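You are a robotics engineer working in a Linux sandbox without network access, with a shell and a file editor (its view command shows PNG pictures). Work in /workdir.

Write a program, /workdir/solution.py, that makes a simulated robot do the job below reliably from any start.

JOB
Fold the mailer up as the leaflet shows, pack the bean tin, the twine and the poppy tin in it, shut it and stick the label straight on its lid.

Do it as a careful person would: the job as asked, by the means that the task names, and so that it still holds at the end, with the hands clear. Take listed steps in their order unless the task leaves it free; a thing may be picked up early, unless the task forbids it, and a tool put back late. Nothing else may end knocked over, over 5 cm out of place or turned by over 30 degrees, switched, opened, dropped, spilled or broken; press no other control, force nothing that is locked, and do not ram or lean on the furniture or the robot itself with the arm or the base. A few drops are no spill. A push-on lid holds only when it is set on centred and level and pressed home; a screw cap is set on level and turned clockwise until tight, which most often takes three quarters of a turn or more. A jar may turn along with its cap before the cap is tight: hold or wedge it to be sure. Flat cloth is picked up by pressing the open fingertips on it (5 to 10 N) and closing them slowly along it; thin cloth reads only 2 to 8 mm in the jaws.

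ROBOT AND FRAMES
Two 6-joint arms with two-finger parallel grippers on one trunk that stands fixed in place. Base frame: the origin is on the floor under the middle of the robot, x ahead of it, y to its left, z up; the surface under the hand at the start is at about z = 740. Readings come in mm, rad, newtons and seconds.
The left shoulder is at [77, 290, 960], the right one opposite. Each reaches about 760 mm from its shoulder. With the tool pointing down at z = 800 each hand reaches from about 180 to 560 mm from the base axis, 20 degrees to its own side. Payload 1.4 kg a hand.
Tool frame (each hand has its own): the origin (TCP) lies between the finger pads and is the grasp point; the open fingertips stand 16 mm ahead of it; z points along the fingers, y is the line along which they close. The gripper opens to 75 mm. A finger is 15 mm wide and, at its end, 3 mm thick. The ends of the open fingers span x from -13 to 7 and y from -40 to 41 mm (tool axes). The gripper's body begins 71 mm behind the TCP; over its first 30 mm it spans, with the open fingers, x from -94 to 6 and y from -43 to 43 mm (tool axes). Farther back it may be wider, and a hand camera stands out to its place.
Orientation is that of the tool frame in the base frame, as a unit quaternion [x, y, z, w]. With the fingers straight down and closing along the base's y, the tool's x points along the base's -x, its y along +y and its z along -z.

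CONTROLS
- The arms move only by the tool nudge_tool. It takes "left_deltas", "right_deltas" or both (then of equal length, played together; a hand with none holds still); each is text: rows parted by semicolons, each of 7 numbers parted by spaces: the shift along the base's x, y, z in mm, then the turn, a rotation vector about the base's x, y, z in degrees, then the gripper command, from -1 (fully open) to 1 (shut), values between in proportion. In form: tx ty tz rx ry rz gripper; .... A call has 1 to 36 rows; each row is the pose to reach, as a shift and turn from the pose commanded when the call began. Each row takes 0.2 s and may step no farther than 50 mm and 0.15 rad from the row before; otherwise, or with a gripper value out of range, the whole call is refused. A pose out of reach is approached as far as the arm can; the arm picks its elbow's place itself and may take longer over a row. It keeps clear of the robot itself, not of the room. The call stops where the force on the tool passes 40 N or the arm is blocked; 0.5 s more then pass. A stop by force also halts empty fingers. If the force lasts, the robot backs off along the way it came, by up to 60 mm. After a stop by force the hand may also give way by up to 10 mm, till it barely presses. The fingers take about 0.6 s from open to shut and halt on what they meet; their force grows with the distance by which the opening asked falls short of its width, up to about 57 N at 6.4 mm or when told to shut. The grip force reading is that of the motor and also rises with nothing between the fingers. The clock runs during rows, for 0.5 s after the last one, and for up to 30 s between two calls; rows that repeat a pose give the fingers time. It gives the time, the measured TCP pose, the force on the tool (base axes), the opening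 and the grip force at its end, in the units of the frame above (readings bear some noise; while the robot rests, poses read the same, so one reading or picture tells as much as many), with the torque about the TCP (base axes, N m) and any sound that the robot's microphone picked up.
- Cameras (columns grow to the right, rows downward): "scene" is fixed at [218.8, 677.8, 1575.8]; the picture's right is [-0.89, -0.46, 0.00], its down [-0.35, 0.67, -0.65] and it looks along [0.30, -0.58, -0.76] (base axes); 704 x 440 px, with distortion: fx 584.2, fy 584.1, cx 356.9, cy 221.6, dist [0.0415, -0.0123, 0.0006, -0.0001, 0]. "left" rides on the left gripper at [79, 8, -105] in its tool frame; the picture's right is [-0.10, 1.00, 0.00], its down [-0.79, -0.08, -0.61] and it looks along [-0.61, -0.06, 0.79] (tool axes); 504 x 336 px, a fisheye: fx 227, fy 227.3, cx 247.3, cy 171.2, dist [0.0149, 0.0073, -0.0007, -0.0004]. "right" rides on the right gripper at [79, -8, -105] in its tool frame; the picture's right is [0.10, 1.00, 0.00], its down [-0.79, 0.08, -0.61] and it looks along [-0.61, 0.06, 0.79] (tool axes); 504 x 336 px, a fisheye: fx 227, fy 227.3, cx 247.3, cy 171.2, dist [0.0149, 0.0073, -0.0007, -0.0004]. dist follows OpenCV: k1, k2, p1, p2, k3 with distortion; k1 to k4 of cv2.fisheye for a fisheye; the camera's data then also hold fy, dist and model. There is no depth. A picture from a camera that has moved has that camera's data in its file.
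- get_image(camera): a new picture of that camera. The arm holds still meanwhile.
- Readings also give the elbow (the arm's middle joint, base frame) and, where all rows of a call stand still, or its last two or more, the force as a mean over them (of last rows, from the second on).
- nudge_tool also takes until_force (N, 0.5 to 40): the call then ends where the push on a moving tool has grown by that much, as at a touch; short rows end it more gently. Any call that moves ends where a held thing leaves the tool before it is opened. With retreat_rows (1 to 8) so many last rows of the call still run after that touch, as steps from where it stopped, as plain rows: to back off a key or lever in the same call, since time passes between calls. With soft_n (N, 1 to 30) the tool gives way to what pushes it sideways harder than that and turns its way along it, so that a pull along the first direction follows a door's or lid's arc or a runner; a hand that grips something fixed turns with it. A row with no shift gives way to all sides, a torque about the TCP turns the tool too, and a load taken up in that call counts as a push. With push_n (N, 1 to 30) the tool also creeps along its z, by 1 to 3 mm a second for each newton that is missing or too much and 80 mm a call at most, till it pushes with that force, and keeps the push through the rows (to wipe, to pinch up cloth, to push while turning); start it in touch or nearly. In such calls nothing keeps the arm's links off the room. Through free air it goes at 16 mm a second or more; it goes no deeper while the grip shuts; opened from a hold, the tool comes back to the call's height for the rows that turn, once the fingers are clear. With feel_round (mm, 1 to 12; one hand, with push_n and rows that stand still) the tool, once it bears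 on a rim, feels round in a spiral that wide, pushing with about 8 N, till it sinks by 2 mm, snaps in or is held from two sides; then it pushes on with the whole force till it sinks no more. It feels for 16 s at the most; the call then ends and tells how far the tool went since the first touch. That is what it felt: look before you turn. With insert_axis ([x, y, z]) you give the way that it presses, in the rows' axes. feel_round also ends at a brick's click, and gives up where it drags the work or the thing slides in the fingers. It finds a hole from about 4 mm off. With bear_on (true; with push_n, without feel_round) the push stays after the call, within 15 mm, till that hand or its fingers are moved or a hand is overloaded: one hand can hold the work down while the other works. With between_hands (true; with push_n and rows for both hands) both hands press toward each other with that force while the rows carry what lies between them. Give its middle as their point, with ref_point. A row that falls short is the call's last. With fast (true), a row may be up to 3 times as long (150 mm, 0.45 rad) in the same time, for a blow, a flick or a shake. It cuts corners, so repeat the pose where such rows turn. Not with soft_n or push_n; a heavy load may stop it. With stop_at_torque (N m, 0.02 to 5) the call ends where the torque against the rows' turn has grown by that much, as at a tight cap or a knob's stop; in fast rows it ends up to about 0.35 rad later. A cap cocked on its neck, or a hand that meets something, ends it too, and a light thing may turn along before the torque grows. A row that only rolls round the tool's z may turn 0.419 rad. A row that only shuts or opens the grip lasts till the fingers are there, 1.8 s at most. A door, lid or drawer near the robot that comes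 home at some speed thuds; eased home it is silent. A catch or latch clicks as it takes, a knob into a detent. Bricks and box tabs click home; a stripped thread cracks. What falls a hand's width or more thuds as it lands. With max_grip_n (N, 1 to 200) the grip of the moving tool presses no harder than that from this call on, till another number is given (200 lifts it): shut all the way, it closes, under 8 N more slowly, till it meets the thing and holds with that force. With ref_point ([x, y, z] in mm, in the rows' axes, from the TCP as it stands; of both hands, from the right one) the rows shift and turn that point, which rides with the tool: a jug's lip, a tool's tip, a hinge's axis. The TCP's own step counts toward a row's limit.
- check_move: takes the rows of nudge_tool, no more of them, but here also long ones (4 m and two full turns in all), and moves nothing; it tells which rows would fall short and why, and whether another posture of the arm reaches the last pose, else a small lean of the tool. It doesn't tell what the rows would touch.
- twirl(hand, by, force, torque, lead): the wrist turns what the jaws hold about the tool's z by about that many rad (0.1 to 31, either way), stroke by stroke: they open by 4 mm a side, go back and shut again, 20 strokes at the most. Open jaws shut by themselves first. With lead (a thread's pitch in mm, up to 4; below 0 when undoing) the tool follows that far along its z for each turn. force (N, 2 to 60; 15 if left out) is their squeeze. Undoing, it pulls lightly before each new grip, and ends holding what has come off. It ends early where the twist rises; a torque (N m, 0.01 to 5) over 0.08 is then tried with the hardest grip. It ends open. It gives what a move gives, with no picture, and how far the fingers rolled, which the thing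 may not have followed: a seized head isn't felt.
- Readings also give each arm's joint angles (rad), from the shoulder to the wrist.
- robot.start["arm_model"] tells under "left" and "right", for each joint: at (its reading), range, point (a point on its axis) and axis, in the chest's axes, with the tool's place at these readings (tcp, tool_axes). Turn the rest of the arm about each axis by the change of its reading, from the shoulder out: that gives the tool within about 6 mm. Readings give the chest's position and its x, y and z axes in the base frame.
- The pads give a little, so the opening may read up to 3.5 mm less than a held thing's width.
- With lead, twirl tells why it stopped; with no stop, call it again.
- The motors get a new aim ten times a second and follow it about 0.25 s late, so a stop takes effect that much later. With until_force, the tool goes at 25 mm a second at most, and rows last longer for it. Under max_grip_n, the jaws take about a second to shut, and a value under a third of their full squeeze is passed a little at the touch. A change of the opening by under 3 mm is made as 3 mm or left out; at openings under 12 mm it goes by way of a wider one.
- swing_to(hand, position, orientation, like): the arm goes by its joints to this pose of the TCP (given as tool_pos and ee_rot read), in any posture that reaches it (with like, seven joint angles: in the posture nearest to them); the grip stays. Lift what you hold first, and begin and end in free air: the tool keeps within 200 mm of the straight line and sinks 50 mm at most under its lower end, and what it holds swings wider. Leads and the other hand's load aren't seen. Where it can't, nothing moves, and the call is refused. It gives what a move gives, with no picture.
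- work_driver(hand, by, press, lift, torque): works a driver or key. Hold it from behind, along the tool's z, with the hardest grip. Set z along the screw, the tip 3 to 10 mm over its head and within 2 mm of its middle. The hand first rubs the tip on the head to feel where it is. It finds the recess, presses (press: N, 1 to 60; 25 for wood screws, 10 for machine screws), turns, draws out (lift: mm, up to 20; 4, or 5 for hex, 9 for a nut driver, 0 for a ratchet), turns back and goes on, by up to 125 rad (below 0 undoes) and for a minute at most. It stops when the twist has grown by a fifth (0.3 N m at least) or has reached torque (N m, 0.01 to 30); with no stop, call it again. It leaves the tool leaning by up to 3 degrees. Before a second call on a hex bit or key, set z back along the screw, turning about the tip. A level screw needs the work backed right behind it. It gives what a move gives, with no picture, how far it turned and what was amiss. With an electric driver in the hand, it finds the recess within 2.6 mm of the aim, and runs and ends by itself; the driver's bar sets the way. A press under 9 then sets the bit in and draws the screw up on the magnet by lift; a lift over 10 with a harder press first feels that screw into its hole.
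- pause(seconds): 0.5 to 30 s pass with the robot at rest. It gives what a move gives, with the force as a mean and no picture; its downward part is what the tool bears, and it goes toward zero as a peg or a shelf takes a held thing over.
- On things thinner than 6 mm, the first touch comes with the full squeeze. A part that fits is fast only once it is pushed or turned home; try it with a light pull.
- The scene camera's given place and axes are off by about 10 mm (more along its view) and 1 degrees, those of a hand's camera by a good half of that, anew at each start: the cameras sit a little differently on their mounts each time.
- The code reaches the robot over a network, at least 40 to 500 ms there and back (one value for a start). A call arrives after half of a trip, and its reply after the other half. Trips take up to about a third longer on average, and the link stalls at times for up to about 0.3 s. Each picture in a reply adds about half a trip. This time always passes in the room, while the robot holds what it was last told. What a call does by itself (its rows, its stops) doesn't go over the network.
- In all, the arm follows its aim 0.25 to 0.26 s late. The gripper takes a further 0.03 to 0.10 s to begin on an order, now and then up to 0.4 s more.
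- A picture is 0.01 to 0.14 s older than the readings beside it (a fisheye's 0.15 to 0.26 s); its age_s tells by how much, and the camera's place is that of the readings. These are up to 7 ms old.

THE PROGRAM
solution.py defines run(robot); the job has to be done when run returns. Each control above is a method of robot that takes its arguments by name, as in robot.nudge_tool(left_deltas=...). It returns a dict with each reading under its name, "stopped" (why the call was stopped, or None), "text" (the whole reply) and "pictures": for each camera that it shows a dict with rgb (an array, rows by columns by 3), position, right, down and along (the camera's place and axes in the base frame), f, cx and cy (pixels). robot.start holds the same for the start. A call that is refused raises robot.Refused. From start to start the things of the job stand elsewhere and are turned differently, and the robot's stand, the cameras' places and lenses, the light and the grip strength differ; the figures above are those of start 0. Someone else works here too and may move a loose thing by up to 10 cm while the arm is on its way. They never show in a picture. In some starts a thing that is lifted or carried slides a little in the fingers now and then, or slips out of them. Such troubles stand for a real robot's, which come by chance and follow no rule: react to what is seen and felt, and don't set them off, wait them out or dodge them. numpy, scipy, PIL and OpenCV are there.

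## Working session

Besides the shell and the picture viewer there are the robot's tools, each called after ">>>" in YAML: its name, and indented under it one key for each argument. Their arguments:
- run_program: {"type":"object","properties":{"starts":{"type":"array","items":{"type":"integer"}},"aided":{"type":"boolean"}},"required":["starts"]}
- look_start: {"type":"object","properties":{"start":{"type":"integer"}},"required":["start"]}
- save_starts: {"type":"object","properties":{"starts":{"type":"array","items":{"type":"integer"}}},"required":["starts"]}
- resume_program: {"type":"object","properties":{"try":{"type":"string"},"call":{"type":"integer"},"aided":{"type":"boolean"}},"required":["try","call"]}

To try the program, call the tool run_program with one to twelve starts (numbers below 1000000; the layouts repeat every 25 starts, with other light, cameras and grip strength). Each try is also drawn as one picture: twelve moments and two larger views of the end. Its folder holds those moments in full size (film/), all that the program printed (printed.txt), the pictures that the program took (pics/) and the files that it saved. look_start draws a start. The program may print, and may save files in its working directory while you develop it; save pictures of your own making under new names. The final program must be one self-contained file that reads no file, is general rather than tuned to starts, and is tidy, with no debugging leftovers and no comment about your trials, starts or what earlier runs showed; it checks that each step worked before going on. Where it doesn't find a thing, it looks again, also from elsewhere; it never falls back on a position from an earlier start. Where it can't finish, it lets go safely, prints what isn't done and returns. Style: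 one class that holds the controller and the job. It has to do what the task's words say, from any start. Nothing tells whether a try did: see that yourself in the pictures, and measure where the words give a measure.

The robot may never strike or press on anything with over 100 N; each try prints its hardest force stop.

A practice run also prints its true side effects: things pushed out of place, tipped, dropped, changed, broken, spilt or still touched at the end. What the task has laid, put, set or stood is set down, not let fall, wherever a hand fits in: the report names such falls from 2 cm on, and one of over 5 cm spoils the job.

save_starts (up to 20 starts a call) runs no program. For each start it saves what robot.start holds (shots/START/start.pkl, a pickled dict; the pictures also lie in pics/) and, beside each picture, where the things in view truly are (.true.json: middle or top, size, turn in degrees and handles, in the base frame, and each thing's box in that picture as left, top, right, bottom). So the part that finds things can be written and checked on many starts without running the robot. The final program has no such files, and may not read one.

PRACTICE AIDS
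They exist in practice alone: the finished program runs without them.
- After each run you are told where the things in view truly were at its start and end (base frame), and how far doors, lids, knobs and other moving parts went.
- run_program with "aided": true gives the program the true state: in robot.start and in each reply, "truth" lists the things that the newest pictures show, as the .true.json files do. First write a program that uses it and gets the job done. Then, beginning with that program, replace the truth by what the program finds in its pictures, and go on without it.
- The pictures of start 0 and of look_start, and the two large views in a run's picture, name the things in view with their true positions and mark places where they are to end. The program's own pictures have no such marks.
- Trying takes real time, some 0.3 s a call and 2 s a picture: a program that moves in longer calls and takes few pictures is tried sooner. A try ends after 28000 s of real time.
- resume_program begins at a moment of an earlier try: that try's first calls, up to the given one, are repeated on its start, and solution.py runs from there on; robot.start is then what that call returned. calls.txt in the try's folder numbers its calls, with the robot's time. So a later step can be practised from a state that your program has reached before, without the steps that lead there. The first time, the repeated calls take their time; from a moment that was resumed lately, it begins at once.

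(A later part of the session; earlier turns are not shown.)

```bash
cd /workdir; wc -l src/*.py
```

```text
    41 src/dry.py
   115 src/hooks.py
  1915 src/job.py
     7 src/off.py
   297 src/p1_math.py
   320 src/p2_vision.py
   268 src/p3_control.py
    42 src/p3a_tables.py
   213 src/p4_see.py
   167 src/p5_goods.py
   368 src/p6_fold.py
   130 src/p7_pack.py
    79 src/p8_label.py
    31 src/p9_end.py
    38 src/redo.py
     2 src/sub.py
    27 src/x1.py
    17 src/x2.py
     4 src/x3.py
  4081 total
```

```bash
cd /workdir/src; cat p7_pack.py p8_label.py p9_end.py
```

```text
    # ------------------------------------------------------------ packing

    def in_mailer(self, name):
        origin, axes = self.site('left')
        return bool(np.all(np.abs(axes.T @ (self.things[name].place - origin))[:2] < (WALL_X, WALL_Y)))

    def put_in(self, name):
        """Set a thing down in its place in the mailer; if it is lost on the way, find where it lies."""
        hand, (pitch, turn, gap, path) = 'right', PACKING[name]
        beside, first, last = (-55, 210, 120), np.array(path[0]), np.array(path[-1])

        def past_the_rim():
            return not self.holding() or np.linalg.norm(self.where(hand) - first) < 11

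        def enter(attempt):
            if attempt:
                self.move(hand, step((-25, first[1], 115), pace=15))
            self.fly(hand, beside, turn)
            if self.holding():
                self.look('left')
            if self.holding():
                self.fly(hand, (-25, first[1], 115), turn)
                self.move(hand, step((*first[:2], 95), pace=12), step(first, pace=8), wait(2))

        self.pick(name, [pitch])
        self.rise(hand, 110)
        self.until(f'the {name} does not go into the mailer', past_the_rim, enter)
        if self.holding():
            self.move(hand, *(step(at, pace=5) for at in path[1:]), step(push=(0, 0, -2), rows=3))
        arrived, over_it = self.holding(), np.all(np.abs(self.where(hand)[:2]) < (WALL_X, WALL_Y))
        if over_it:
            self.move(hand, step(gap=gap, rows=4), step(push=NO_PUSH), step(self.where(hand) - 40 * turn[:, 2], pace=8),
                      step(last - 135 * turn[:, 2], pace=20), max_grip_n=200)
            self.fly(hand, beside, turn)
            self.things[name] = Record(place=self.waypoint(hand, last)['tip'], yaw=0)
        if not arrived and not self.search(name, 6 if over_it else 14) and not over_it:
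            raise RuntimeError(f'the {name} is lost')

    def pack(self):
        for name in GOODS:
            self.until(f'the {name} is not in the mailer', lambda: self.in_mailer(name), lambda _: self.put_in(name), 5)

    # ------------------------------------------------------------ wings, tuck flap and lid

    def on_lid(self, name, **angles):
        """Turn and shift of a part of the lid, with the other creases as they stand."""
        return panel(name, **{'back': self.angle('back'), 'lid': self.angle('lid'), **angles})

    def fold_wing(self, hand):
        """Sweep the wing round with one finger, then pinch it flat on the lid."""
        def against(angle, radius, gap, push, off):
            turn, shift = self.on_lid('wing', wing=angle)
            lean = [np.interp(angle, [25, 110], ends) for ends in ((5, 0), (60, 72), (-85, -90))]
            return step(turn @ [LID_X + 56, 87.2 + radius, -off] + shift, lean, gap=gap, finger=-gap / 2, push=push * turn[:, 2])

        turn, shift = self.on_lid('lid')
        flat, beside, lean = turn @ [190, 50, 3] + shift, ((0, 250, 160), (10, 40, -75)), (5, 60, -85)
        self.fly(hand, *beside, FULL_GAP)
        self.fly(hand, (90, 185, 130), lean, finger=-37.5)
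        self.move(hand, against(0, 48, FULL_GAP, 0, 25), *(one for values in WING_SWEEP for one in (against(*values), wait(3))))
        self.move(hand, step(flat, gap=15, push=NO_PUSH, rows=4), step(gap=0, rows=4), max_grip_n=20)
        self.move(hand, step(flat - [12, 0, 0], gap=60, rows=4), step(flat + [-15, 60, 0], pace=12),
                  step(flat + [-15, 130, 20], lean, pace=20), step(*beside, pace=30), max_grip_n=200)
        self.fly(hand, *HIGH_VIEW)
        self.expect({hand + ' wing': 93})

    def fold_wings(self):
        def act(hand):
            self.hold_front_wall(OTHER[hand], -35)
            self.fold_wing(hand)
            self.release_front_wall(OTHER[hand], {hand + ' wing': (0, 110), 'lid': (-15, 25)})

        self.look('right')
        for hand in ('right', 'left'):
            self.until(f'the {hand} wing is not in', lambda: self.angle(hand + ' wing') > 76, lambda _: act(hand))

    def fold_tuck(self, hand='left'):
        """Pinch the flap from above and turn it down toward the robot."""
        def gripping(angle, out=0, press=4):
            lid = np.interp(angle, [65, 102], [self.angle('lid'), -14])
            turn = pitched(self.angle('back') + lid + angle - 90) @ leaning((0, 35, -90))
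            flap, shift = self.on_lid('tuck', lid=lid, tuck=angle)
            return step(flap @ [TUCK_X + 30, 15, 0] + shift - out * turn[:, 2], turn, push=-press * UP,
                        twist=np.cross(-0.03 * flap[:, 0], -press * UP))

        start = max(0, self.angle('tuck'))
        self.fly(hand, (-20, 220, 290), (10, 45, -85), 45)
        self.move(hand, {**gripping(start, 70, 0), 'pace': 25}, gripping(start, 0, 0), step(gap=0, rows=5), max_grip_n=20)
        self.move(hand, *(one for angle in (start, 20, 45, 70, 90, 102) if angle >= start for one in (gripping(angle), wait(3))))
        self.move(hand, wait(5), gripping(80, 0, 3), gripping(65, 0, 2), gripping(58, 0, 0), step(gap=45, rows=3),
                  {**gripping(58, 80, 0), 'pace': 20}, max_grip_n=200)
        self.expect({'tuck': 54})
        self.look(hand, HIGH_VIEW, {'tuck': (0, 90), 'lid': (-15, 25)})

    def swing_lid_shut(self, hand='left', y=-14):
        """With one finger behind the lid and one on the flap, steer the flap inside the front wall; then press the lid home."""
        def tool(pitch):
            return pitched(pitch) @ leaning((0, 25, -90))

        def straddling(lid, tuck, radius, gap, pitch, on_flap, on_lid=0, off=1.5):
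            (flap, shift), cover = self.on_lid('tuck', lid=lid, tuck=tuck), self.on_lid('lid', lid=lid)[0]
            return step(flap @ [TUCK_X + radius, y, -off] + shift, tool(pitch), gap=gap, finger=-gap / 2,
                        push=on_flap * (flap[:, 2] if tuck > 90 else -cover[:, 0]) + on_lid * cover[:, 2])

        def pressing(lid, radius, gap, pitch, push):
            cover, shift = self.on_lid('lid', lid=lid)
            return step(cover @ [LID_X + radius, y, -1.5] + shift, tool(pitch), gap=gap, finger=gap / 2, push=push * cover[:, 2], rows=3)

        lid, tuck = self.angle('lid'), self.angle('tuck')
        pitch = max(12, 0.55 * lid)
        self.fly(hand, (-30, 120, 280), (10, 35, -85), 64)
        self.move(hand, {**straddling(lid, tuck, 42, 64, pitch + 3, 0, off=45), 'pace': 25}, straddling(lid, tuck, 42, 64, pitch, 0, off=8))
        self.arms[hand].extra, lid = np.zeros(3), lid + 4
        for values in ((lid - 4, tuck + 8, 42, 64, pitch, 1), (lid, 90, 42, 62, pitch, 1.8), (lid, 106, 44, 54, pitch, 2.2),
                       (lid, 118, 46, 44, pitch, 2, 0.7), (lid, 135, 46, 33, pitch, 1, 0.5), (lid, 135, 46, 33, pitch, 1, 0.5),
                       (lid + 4, 114, 44, 44, pitch + 2, 1.5, 0.7), *(one for one in LID_SWING if one[0] > lid + 8)):
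            self.insist(hand, straddling(*values))
        for values in LID_PRESS:
            self.move(hand, pressing(*values), wait(3))
        self.move(hand, wait(10), *(pressing(angle, 90, FULL_GAP, 3, 0) for angle in (90, 80, 55)))
        self.rise(hand, 200)
        self.expect({'lid': 90, 'tuck': 90, 'left wing': 90, 'right wing': 90})
        self.look(hand, HIGH_VIEW, {'lid': (10, 92), 'tuck': (50, 110)})

    def shut(self):
        self.fly('right', (-70, 270, 170), (10, 20, -75))
        self.look('left')
        self.until('the tuck flap is not folded', lambda: self.angle('tuck') > 42, lambda _: self.fold_tuck())
        self.until('the lid does not stay shut', lambda: self.angle('lid') > 85, lambda _: self.swing_lid_shut(), 5)

    # ------------------------------------------------------------ the label

    def label_grip(self, corner, roll, pitch):
        """Fingertips and tool axes for pinching the left (1) or right (-1) corner of the label's free edge."""
        label = self.things['label']
        frame = yawed(label.yaw)
        return label.place + frame @ (CORNER * [1, corner, 1]) + (FEEDER_HEIGHT + 1) * UP, frame @ pitched(pitch) @ leaning((0, 0, roll))

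    def plan_label_grip(self):
        """The corner, roll and pitch that the left arm has most room for."""
        def merit(choice):
            (corner, roll, pitch), frame = choice, yawed(self.things['label'].yaw)
            tip, turn = self.label_grip(*choice)
            places = [tip + frame @ offset - turn @ TIP for offset in ((-22, 0, 4), (0, 0, 0), (0, -40 * corner, 110))]
            room = min(inverse('left', place, turn)[1] - (clear_of_trunk(place, turn)[0] - place)[0] / 50 for place in places)
            return min(room, 0.2) - (62 - pitch) / 200 + 0.01 * corner - roll / 3000

        return max(((corner, roll, pitch) for corner in (1, -1) for roll in (-90, 90) for pitch in (62, 54, 46, 38)), key=merit)

    def turn_mailer(self, x, y, yaw):
        """Slide the shut mailer about with two fingertips on its lid."""
        def there():
            return np.hypot(self.angle('x') - x, self.angle('y') - y) < 22 and abs(wrapped(self.angle('yaw') - yaw)) < 10

        def slide(_):
            self.fly('right', (0, 0, 130), (8, 12, 0), 66)
            self.move('right', step((0, 0, 86)), step((0, 0, 74), pace=4), step(push=(0, 0, -7), rows=3))
            self.carry('right', x, y, yaw, 7)
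            self.rise('right', 140)
            self.look('right')

        self.until('the shut mailer cannot be turned', there, slide, 4)

    def peel_label(self, corner, roll, pitch):
        """Pinch a corner and peel it up and inward."""
        hand, frame = 'left', yawed(self.things['label'].yaw)
        tip, turn = self.label_grip(corner, roll, pitch)
        self.travel(hand, tip + frame @ [-10, 0, 110], turn, 30)
        self.glide(hand, dict(tip=tip + frame @ [-26, 0, 50], pace=15), dict(tip=tip + frame @ [-24, 0, 3], pace=8), dict(rows=2))
        tip = tip - 0.5 * (self.pose(hand)[0] - self.arms[hand].goal[0])
        self.glide(hand, dict(tip=tip, pace=4), dict(rows=2), dict(gap=0, rows=6), max_grip_n=30)
        tip = self.pose(hand)[0]
        self.glide(hand, *(one for up, inward in PEEL for one in (dict(tip=tip + frame @ [3, -inward * corner, up], pace=5), dict(rows=3))))

    def lay_label(self, corner, roll):
        """Touch the far edge down first and lower the held one; the other hand pins the label while the fingers draw out."""
        def arc(angle):
            return np.array([46 - 77 * np.cos(np.radians(angle)), CORNER[1] * corner, 77 + 77 * np.sin(np.radians(angle))])

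        self.fly('left', arc(45) + 30 * UP, pitched(62) @ leaning((0, 0, roll)))
        self.move('left', *(one for angle in (45, 38, 30, 22, 15, 8, 3) for one in (step(arc(angle), pace=4), wait(3))))
        self.fly('right', (12, 22, 125), (5, 30, -30), 0)
        self.move('right', step((12, 22, 86)), step((12, 22, 76), pace=4))
        self.bear_down('right', 10)
        self.move('left', step(arc(3), gap=14, finger=-7 * np.sign(-roll), rows=4), max_grip_n=200)
        self.move('left', *(one for back in (6, 12, 20, 30, 42) for one in (
            step(arc(3) - [back, 0, 0], finger=-7 * np.sign(-roll), pace=4), wait(3))), step(arc(3) + [-42, 15, 60]))
        self.move('right', step(push=NO_PUSH, rows=2), step((12, 22, 100)))

    def press_label(self):
        for x in (30, 0, -30):
            self.move('right', *(one for y in (44, 22, 0, -22, -44) for one in (
                step((x, y, 86), (5, 15, -30), pace=15), step((x, y, 74)), step(push=(0, 0, -5), rows=2),
                step((x, y, 86), push=NO_PUSH, rows=2))))
        self.rise('right', 160)

    def stick_label(self):
        self.go_aside('left')
        self.find('label')
        corner, roll, pitch = self.plan_label_grip()
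        self.park('left')
        self.look('right')
        self.turn_mailer(415, -25, 0 if roll < 0 else -45)
        self.peel_label(corner, roll, pitch)
        self.lay_label(corner, roll)
        self.park('left')
        self.press_label()
        self.look('right')

    # ------------------------------------------------------------ the job

    def stages(self):
        return [('making room', self.prepare), ('breaking the creases', self.break_creases),
                ('the front wall', self.raise_front_wall), ('the back wall', self.raise_back_wall),
                ('the ears', self.fold_ears), ('the right wall', self.roll_right_wall), ('the left wall', self.roll_left_wall),
                ('packing', self.pack), ('the wings', self.fold_wings), ('shutting the lid', self.shut),
                ('the label', self.stick_label)]

    def withdraw(self):
        """Open both hands and take them up and away."""
        for hand in HANDS:
            try:
                self.glide(hand, dict(load=NO_PUSH, rows=2), dict(gap=max(self.opening(hand), 40), rows=4), max_grip_n=200)
                self.rise(hand, 200)
            except (RuntimeError, self.robot.Refused) as trouble:
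                print(f'The {hand} hand could not withdraw: {trouble}')

    def work(self):
        stages = self.stages()
        try:
            while stages:
                stages[0][1]()
                del stages[0]
        except (RuntimeError, self.robot.Refused) as trouble:
            print(f'Stopped: {trouble}. Not done: {", ".join(name for name, _ in stages)}.')
            self.withdraw()


def run(robot):
    MailerJob(robot).work()
```

```bash
cd /workdir/src; cat p3a_tables.py p3_control.py
```

```text
# ---------------------------------------------------------------- paths of the fingertips

# What the right hand passes low over, beside the blank.
HAND_ROOM = [(-140, 0), (-140, -185), (-65, -185), (-65, -292), (65, -292), (65, -200), (420, -175), (420, 0)]
# Back wall: (angle, distance behind the card, lean), then (angle, radius, distance, lean, push, drag to the crease).
BACK_SWEEP = ((20, 27, (30, 65, 0)), (40, 25, (25, 68, 10)), (60, 20, (15, 68, 15)), (80, 16, (10, 62, 10)),
              (100, 13, (8, 50, 0)), (120, 7, (0, 35, 0)))
BACK_PRESS = ((130, 170, 7, (-5, 25, 0), 1, 1), (135, 120, 6, (-6, 22, 0), 1.4, 1.4), (136, 80, 6, (-6, 22, 0), 2.2, 2.2),
              (138, 58, 5, (-6, 22, 0), 3, 2), (152, 58, 4, (-3, 18, 0), 5), (165, 58, 3, (0, 12, 0), 7),
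              (172, 58, 2, (0, 12, 0), 10))
BACK_RELEASE = ((165, 58, 3, (0, 12, 0), 2), (138, 70, 8, (-6, 22, 0), 0), (120, 130, 10, (-8, 35, 0), 0),
                (100, 200, 16, (5, 50, 0), 0), (80, 230, 25, (10, 55, 0), 0))
# Ears: (angle, distance behind the card, lean).
EAR_SWEEP = {'front': ((0, 6, (20, 15, -90)), (30, 9, (20, 30, -90)), (60, 11, (12, 40, -85)), (90, 10, (8, 42, -80)),
                       (120, 9, (6, 42, -80)), (145, 8, (5, 38, -80)), (160, 8, (5, 30, -80))),
             'back': ((0, 10, (0, 45, 10)), (30, 8, (0, 47, 25)), (60, 7, (10, 45, 35)), (90, 6, (20, 45, 40)),
                      (120, 4, (25, 48, 40)), (145, 5, (30, 45, 40)), (160, 5, (35, 42, 40)))}
# Side walls: (outer, top and inner crease, radius on the inner wall, lean, gap, push, drag).
ROLL_X = -12
ROLL_PATH = ((65, 5, 28, 15, 55, 30, 0.5, 0), (88, 8, 30, 15, 55, 60, 1, 0), (90, 20, 32, 15, 55, 70, 4),
             (90, 40, 34, 15, 55, 70, 5), (90, 60, 36, 17, 55, 70, 5), (90, 78, 40, 23, 48, 65, 4),
             (90, 84, 55, 31, 32, 48, 3), (90, 88, 70, 39, 14, 33, 2), (90, 88, 82, 45, 5, 26, 1))
ROLLED = {'outer': 89.7, 'top': 82, 'inner': 98, 'front_ear': 89.6, 'back_ear': 89.6}

# Goods: the hand's pitch and axes, the gap that frees the thing, and the way down into the mailer.
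PACKING = {'bean tin': (16, pitched(20) @ yawed(-90) @ leaning((16, 0, 0)), 55, ((12, 32, 57), (23, 32, 26), (27, 32, 14))),
           'twine': (15, leaning((15, 0, 0)), 64, ((-18, 28, 55), (-31, 28, 30), (-30, 28, 4), (-19, 28, 4))),
           'poppy tin': (20, leaning((20, 0, 0)), 57, ((-13, -42, 55), (-10, -42, 15), (-9, -42, 3)))}
# Wings: (angle, radius, gap, push, distance behind the card).
WING_SWEEP = ((0, 50, 75, 1.5, 6), (25, 50, 75, 1.5, 6), (50, 50, 75, 1.5, 5), (75, 50, 75, 1.5, 3),
              (100, 48, 75, 1.5, 3), (120, 46, 70, 1.5, 3), (140, 44, 50, 1, 2))
# Lid between the fingers: (lid, tuck flap, radius on the flap, gap, tool pitch, push on the flap, push on the lid).
LID_SWING = ((36, 112, 43, 44, 20, 2, 1.6), (45, 113, 42, 44, 25, 2.2, 2), (53, 114, 42, 44, 29, 2.3, 2.2),
             (60, 114, 41, 44, 33, 2.3, 2.2), (66, 112, 39, 44, 36, 2.2, 2.2))
# Lid under the back finger: (lid, radius, gap, tool pitch, push).
LID_PRESS = ((70, 84, 60, 20, 2.2), (73, 86, 75, 8, 2.2), (80, 88, 75, 5, 2.2), (88, 90, 75, 3, 3),
             (90, 90, 75, 3, 6), (90, 90, 75, 3, 12))
# Label: the corner's way up and toward the label's middle.
PEEL = ((10, 1), (20, 4), (32, 9), (45, 15), (60, 22), (80, 30), (110, 40))
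CORNER = np.array([14 - LABEL_LENGTH / 2, LABEL_WIDTH / 2 - 11, 0])


# ---------------------------------------------------------------- the controller and the job

def step(at=None, lean=None, **more):
    """A waypoint in the mailer's frame, with y outward on the moving hand's side; see MailerJob.waypoint."""
    return dict(at=at, lean=lean, **more)


def wait(rows):
    return step(rows=rows)


# Stances (fingertips, lean) from which a hand's camera sees the mailer.
LOW_VIEW = (-15, 175, 170), (8, 8, -75)
HIGH_VIEW = (-30, 205, 235), (8, 28, -75)
FRONT_VIEW = (-70, 150, 235), (15, 15, -40)
# Places of the fingertips that leave the scene camera's view free.
ASIDE = {'left': np.array([235, 50, 985.]), 'right': np.array([240, -500, 985.])}
UNKNOWNS = {'left': np.arange(42), 'right': np.arange(42, 84), 'scene': np.arange(84, 90)}


class MailerJob:
    def __init__(self, robot):
        self.robot = robot
        self.reading = robot.start
        self.random = np.random.default_rng(1)
        self.casts = {}
        self.clicks = 0
        self.reviving = False
        self.sights = []
        self.guess = np.zeros(90)
        self.guess_size = np.r_[ERROR_SIZES, ERROR_SIZES, [15] * 3, [0.025] * 3]
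        self.calibration = self.guess.copy()
        self.state = flat_state(0, 0, 0)
        self.locked = {}
        self.things = {}
        self.arms = {}
        for hand in HANDS:
            self.arms[hand] = Record(lag=FRICTION_LAG, bias=FRICTION_BIAS, trails=[], lean=(0, 0, 0), gap=FULL_GAP,
                                     astray=True, extra=np.zeros(3))
            self.take_over(hand)

    # ------------------------------------------------------------ readings

    def read_pose(self, hand):
        return (np.array(self.reading[hand + '_tool_pos'], float),
                Rotation.from_quat(self.reading[hand + '_ee_rot']).as_matrix())

    def read_joints(self, hand):
        """The joint angles, and for each the way it last moved (it trails its command)."""
        joints = inverse(hand, *self.read_pose(hand))[0]
        return joints, np.tanh((inverse(hand, *self.arms[hand].sent)[0] - joints) / 0.008)

    def errors(self, hand):
        return self.calibration[UNKNOWNS[hand]]

    def pose(self, hand):
        """Where the fingertips are, and the tool's axes."""
        return true_pose(hand, self.errors(hand), *self.read_joints(hand))

    def opening(self, hand):
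        return self.reading[hand + '_opening']

    def take_over(self, hand):
        """Go on from where the arm stands."""
        arm = self.arms[hand]
        arm.sent = self.read_pose(hand)
        arm.joints, arm.motion, arm.load = self.read_joints(hand)[0], np.zeros(6), np.zeros(6)
        arm.goal = self.pose(hand)

    def anchor(self, hand, turned=False):
        """Make the place where the fingertips have come to rest their goal."""
        arm = self.arms[hand]
        tip, turn = self.pose(hand)
        arm.goal = tip, turn if turned else arm.goal[1]
        arm.joints = self.solve(hand, *arm.goal, arm.motion)

    # ------------------------------------------------------------ moving

    def solve(self, hand, tip, turn, motion):
        """Joint readings at which the fingertips really have this pose."""
        aim, aim_turn = tip - turn @ TIP, turn
        for _ in range(3):
            got, got_turn = true_pose(hand, self.errors(hand), inverse(hand, aim, aim_turn)[0], motion)
            aim, aim_turn = aim + (tip - turn @ TIP) - (got - got_turn @ TIP), turn @ got_turn.T @ aim_turn
        tip = aim + aim_turn @ TIP
        turn = within_reach(hand, tip, aim_turn)
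        joints, margin = inverse(hand, tip - turn @ TIP, turn)
        if margin < -0.3:
            raise RuntimeError(f'the {hand} hand cannot reach {np.round(tip)}')
        return joints

    def play(self, hand, plan, **options):
        """Run through (joints, gap, load), commanding ahead by the joints' friction and by their give under the load."""
        arm, rows = self.arms[hand], []
        for joints, gap, load in plan:
            arm.motion = np.clip(arm.motion + (joints - arm.joints) / 0.002, -1, 1)
            arm.joints, arm.gap, arm.load = joints, gap, load
            ahead = joints + arm.bias + arm.motion * arm.lag + tip_jacobian(hand, joints) @ load / STIFFNESS
            pose = clear_of_trunk(*forward(hand, np.clip(ahead, JOINT_LOW + 0.01, JOINT_HIGH - 0.01)))
            rows.append((*pose, 1 - 2 * gap / FULL_GAP))
        for _ in range(12):
            rows = short_rows(arm.sent, rows)
            batch, rows = rows[:36], rows[36:]
            deltas = ';'.join(' '.join(f'{value:.2f}' for value in (
                *(place - arm.sent[0]), *np.degrees(rotvec(turn @ arm.sent[1].T)), grip)) for place, turn, grip in batch)
            self.reading = self.robot.nudge_tool(**{hand + '_deltas': deltas}, **options)
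            self.clicks += self.reading['text'].count('click')
            arm.sent = batch[-1][:2]
            stopped, text = self.reading['stopped'], self.reading['text']
            slipped = re.search(r'row (\d+).*left the tool', text)
            if stopped:
                arm.sent = self.read_pose(hand)
                self.press_again(OTHER[hand])
            if slipped:
                rows = batch[int(slipped[1]) - 1:] + rows
            elif stopped or 'out of reach' in text:
                arm.astray = not stopped
                break
            if not rows:
                return True
        self.take_over(hand)
        return False

    def press_again(self, hand):
        """A stop of either hand makes both go slack."""
        arm = self.arms[hand]
        arm.sent = self.read_pose(hand)
        if arm.load.any() and not self.reviving:
            self.reviving = True
            self.play(hand, [(arm.joints, arm.gap, arm.load * share) for share in (0.5, 1)])
            self.reviving = False

    def glide(self, hand, *waypoints, **options):
        """Straight lines through waypoints in the room.

        Each may give: tip, turn, gap, load (force and torque to press with), pace (mm a row) and least rows.
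        """
        arm, plan = self.arms[hand], []
        pose, gap, load, joints, motion = arm.goal, arm.gap, arm.load, arm.joints, arm.motion
        for point in waypoints:
            goal = np.array(point.get('tip', pose[0]), float), point.get('turn', pose[1])
            gap, new_load = point.get('gap', gap), np.r_[point.get('load', load), 0, 0, 0][:6]
            count = max(int(strides(pose, goal, point.get('pace', 10), 0.1)) + 1, point.get('rows', 1))
            for k, part in enumerate(between(pose, goal, count), 1):
                before, joints = joints, self.solve(hand, *part, motion)
                motion = np.clip(motion + (joints - before) / 0.002, -1, 1)
                plan.append((joints, gap, load + (new_load - load) * k / count))
            pose, load = goal, new_load
        arm.goal = pose
        return self.play(hand, plan, **options)

    def sweep(self, hand, joints, gap=None):
        """Through free air, evenly in all joints."""
        arm = self.arms[hand]
        poses = [forward(hand, part) for part in np.linspace(arm.joints, joints, 11)]
        count = int(10 * max(strides(a, b, 40, 0.12) for a, b in zip(poses, poses[1:]))) + 1
        arm.goal = true_pose(hand, self.errors(hand), joints, np.zeros(6))
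        return self.play(hand, [(part, arm.gap if gap is None else gap, np.zeros(6))
                                for part in [*np.linspace(arm.joints, joints, count + 1)[1:], joints]])

    def swing(self, hand, place, turn):
        """Let the robot itself plan the way; this also makes its commanded pose known."""
        like = np.insert(inverse(hand, place, turn)[0], 2, 0)
        self.reading = self.robot.swing_to(hand=hand, position=place.tolist(), like=like.tolist(),
                                           orientation=Rotation.from_matrix(turn).as_quat().tolist())
        self.take_over(hand)
        if not self.reading['stopped']:
            self.arms[hand].sent = place, turn
        self.arms[hand].astray = False

    def travel(self, hand, tip, turn, gap=None):
        if self.arms[hand].astray:
            place, turn = self.read_pose(hand)
            self.swing(hand, place + (25 if place[2] < 940 else -25) * UP, turn)
        return self.sweep(hand, self.solve(hand, np.asarray(tip, float), turn, np.zeros(6)), gap)

    def slide(self, hand, end, turn, press):
        """Draw what the fingertips are on along the table, pushing harder for as long as they lag."""
        way, push = unit(end - self.arms[hand].goal[0]), 0.35 * press
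        self.glide(hand, dict(load=-press * UP, rows=3))
        for _ in range(4):
            self.glide(hand, dict(load=push * way - press * UP), dict(tip=end, turn=turn, pace=12), {})
            lag = (end - self.pose(hand)[0]) @ way
            if lag < 6:
                break
            push += min(2, 0.07 * lag)
        self.anchor(hand)

    def park(self, hand):
        self.travel(hand, [270, 430 * SIDE[hand], 985], leaning((0, 0, 0)))

    def go_aside(self, hand):
        self.travel(hand, ASIDE[hand], yawed(heading(ASIDE[hand] - shoulder(hand))) @ leaning((0, 0, 0)))

    # ------------------------------------------------------------ moving about the mailer

    def site(self, hand):
        """Origin and axes of the mailer's frame; for the right hand it is mirrored."""
        return np.r_[self.state[:2], TABLE + CARD / 2], yawed(self.state[5]) * [1, SIDE[hand], 1]

    def waypoint(self, hand, at=None, lean=None, push=None, twist=NO_PUSH, finger=0, **more):
        """A step as a waypoint in the room.

        `at` is where the middle of the fingertips is to be, or with `finger`, the point
        that far along the closing line; `push` and `twist` are what the hand presses with.
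        """
        arm, side = self.arms[hand], SIDE[hand]
        origin, axes = self.site(hand)
        if lean is not None:
            arm.lean = lean
        more['turn'] = axes @ leaning(arm.lean) * [1, side, 1]
        if at is not None:
            more['tip'] = origin + axes @ at - more['turn'][:, 1] * side * finger
        if push is not None:
            more['load'] = np.r_[axes @ push, side * axes @ twist]
        return more

    def move(self, hand, *steps, **options):
        return self.glide(hand, *(self.waypoint(hand, **one) for one in steps), **options)

    def fly(self, hand, at, lean, gap=None, finger=0):
        point = self.waypoint(hand, at, lean, finger=finger)
        return self.travel(hand, point['tip'], point['turn'], gap)

    def insist(self, hand, one):
        """A step with the extra push (4 N at most) that the lag in the steps before has asked for."""
        arm = self.arms[hand]
        point = self.waypoint(hand, **one)
        point['load'] = point['load'] + np.r_[arm.extra, 0, 0, 0]
        self.glide(hand, point, {})
        slopes = tip_jacobian(hand, arm.joints)[:, :3]
        give = 1000 * slopes.T @ (slopes / STIFFNESS[:, None]) + 1.5 * np.eye(3)
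        lag = arm.goal[0] - self.pose(hand)[0]
        extra = arm.extra + 0.7 * np.linalg.solve(give, unit(lag) * max(0, np.linalg.norm(lag) - 2))
        arm.extra = unit(extra) * min(4, np.linalg.norm(extra))

    def where(self, hand):
        """The fingertips in the mailer's frame."""
        origin, axes = self.site(hand)
        return axes.T @ (self.pose(hand)[0] - origin)

    def rise(self, hand, height):
        """Stop pressing and go up, drawing back as far as the arm's reach demands."""
        tip, turn = self.arms[hand].goal
        top, back = np.r_[tip[:2], max(tip[2], TABLE + height)], level(heading(shoulder(hand) - tip))
        top = max((top + back * k for k in range(0, 130, 10)), key=lambda place: min(0, reach_margin(hand, place, turn)))
        self.glide(hand, dict(load=NO_PUSH), dict(tip=top, pace=25))

    def bear_down(self, hand, force):
        """Press down and stay so; friction in the joints may trip the force stop, then press less."""
        for less in (0, 3, 6):
            if self.move(hand, step(push=(0, 0, less - force), rows=3)):
                return

    def hold_down(self, hand, at, lean, force, gap, height):
        self.fly(hand, (*at, height), lean, gap)
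        self.move(hand, step((*at, 12), pace=20), step((*at, 3), pace=4))
        self.bear_down(hand, force)

    def until(self, what, done, act, tries=3):
        """Act till `done` holds."""
        for attempt in range(tries):
            if done():
                return
            act(attempt)
        if not done():
            raise RuntimeError(what)
```

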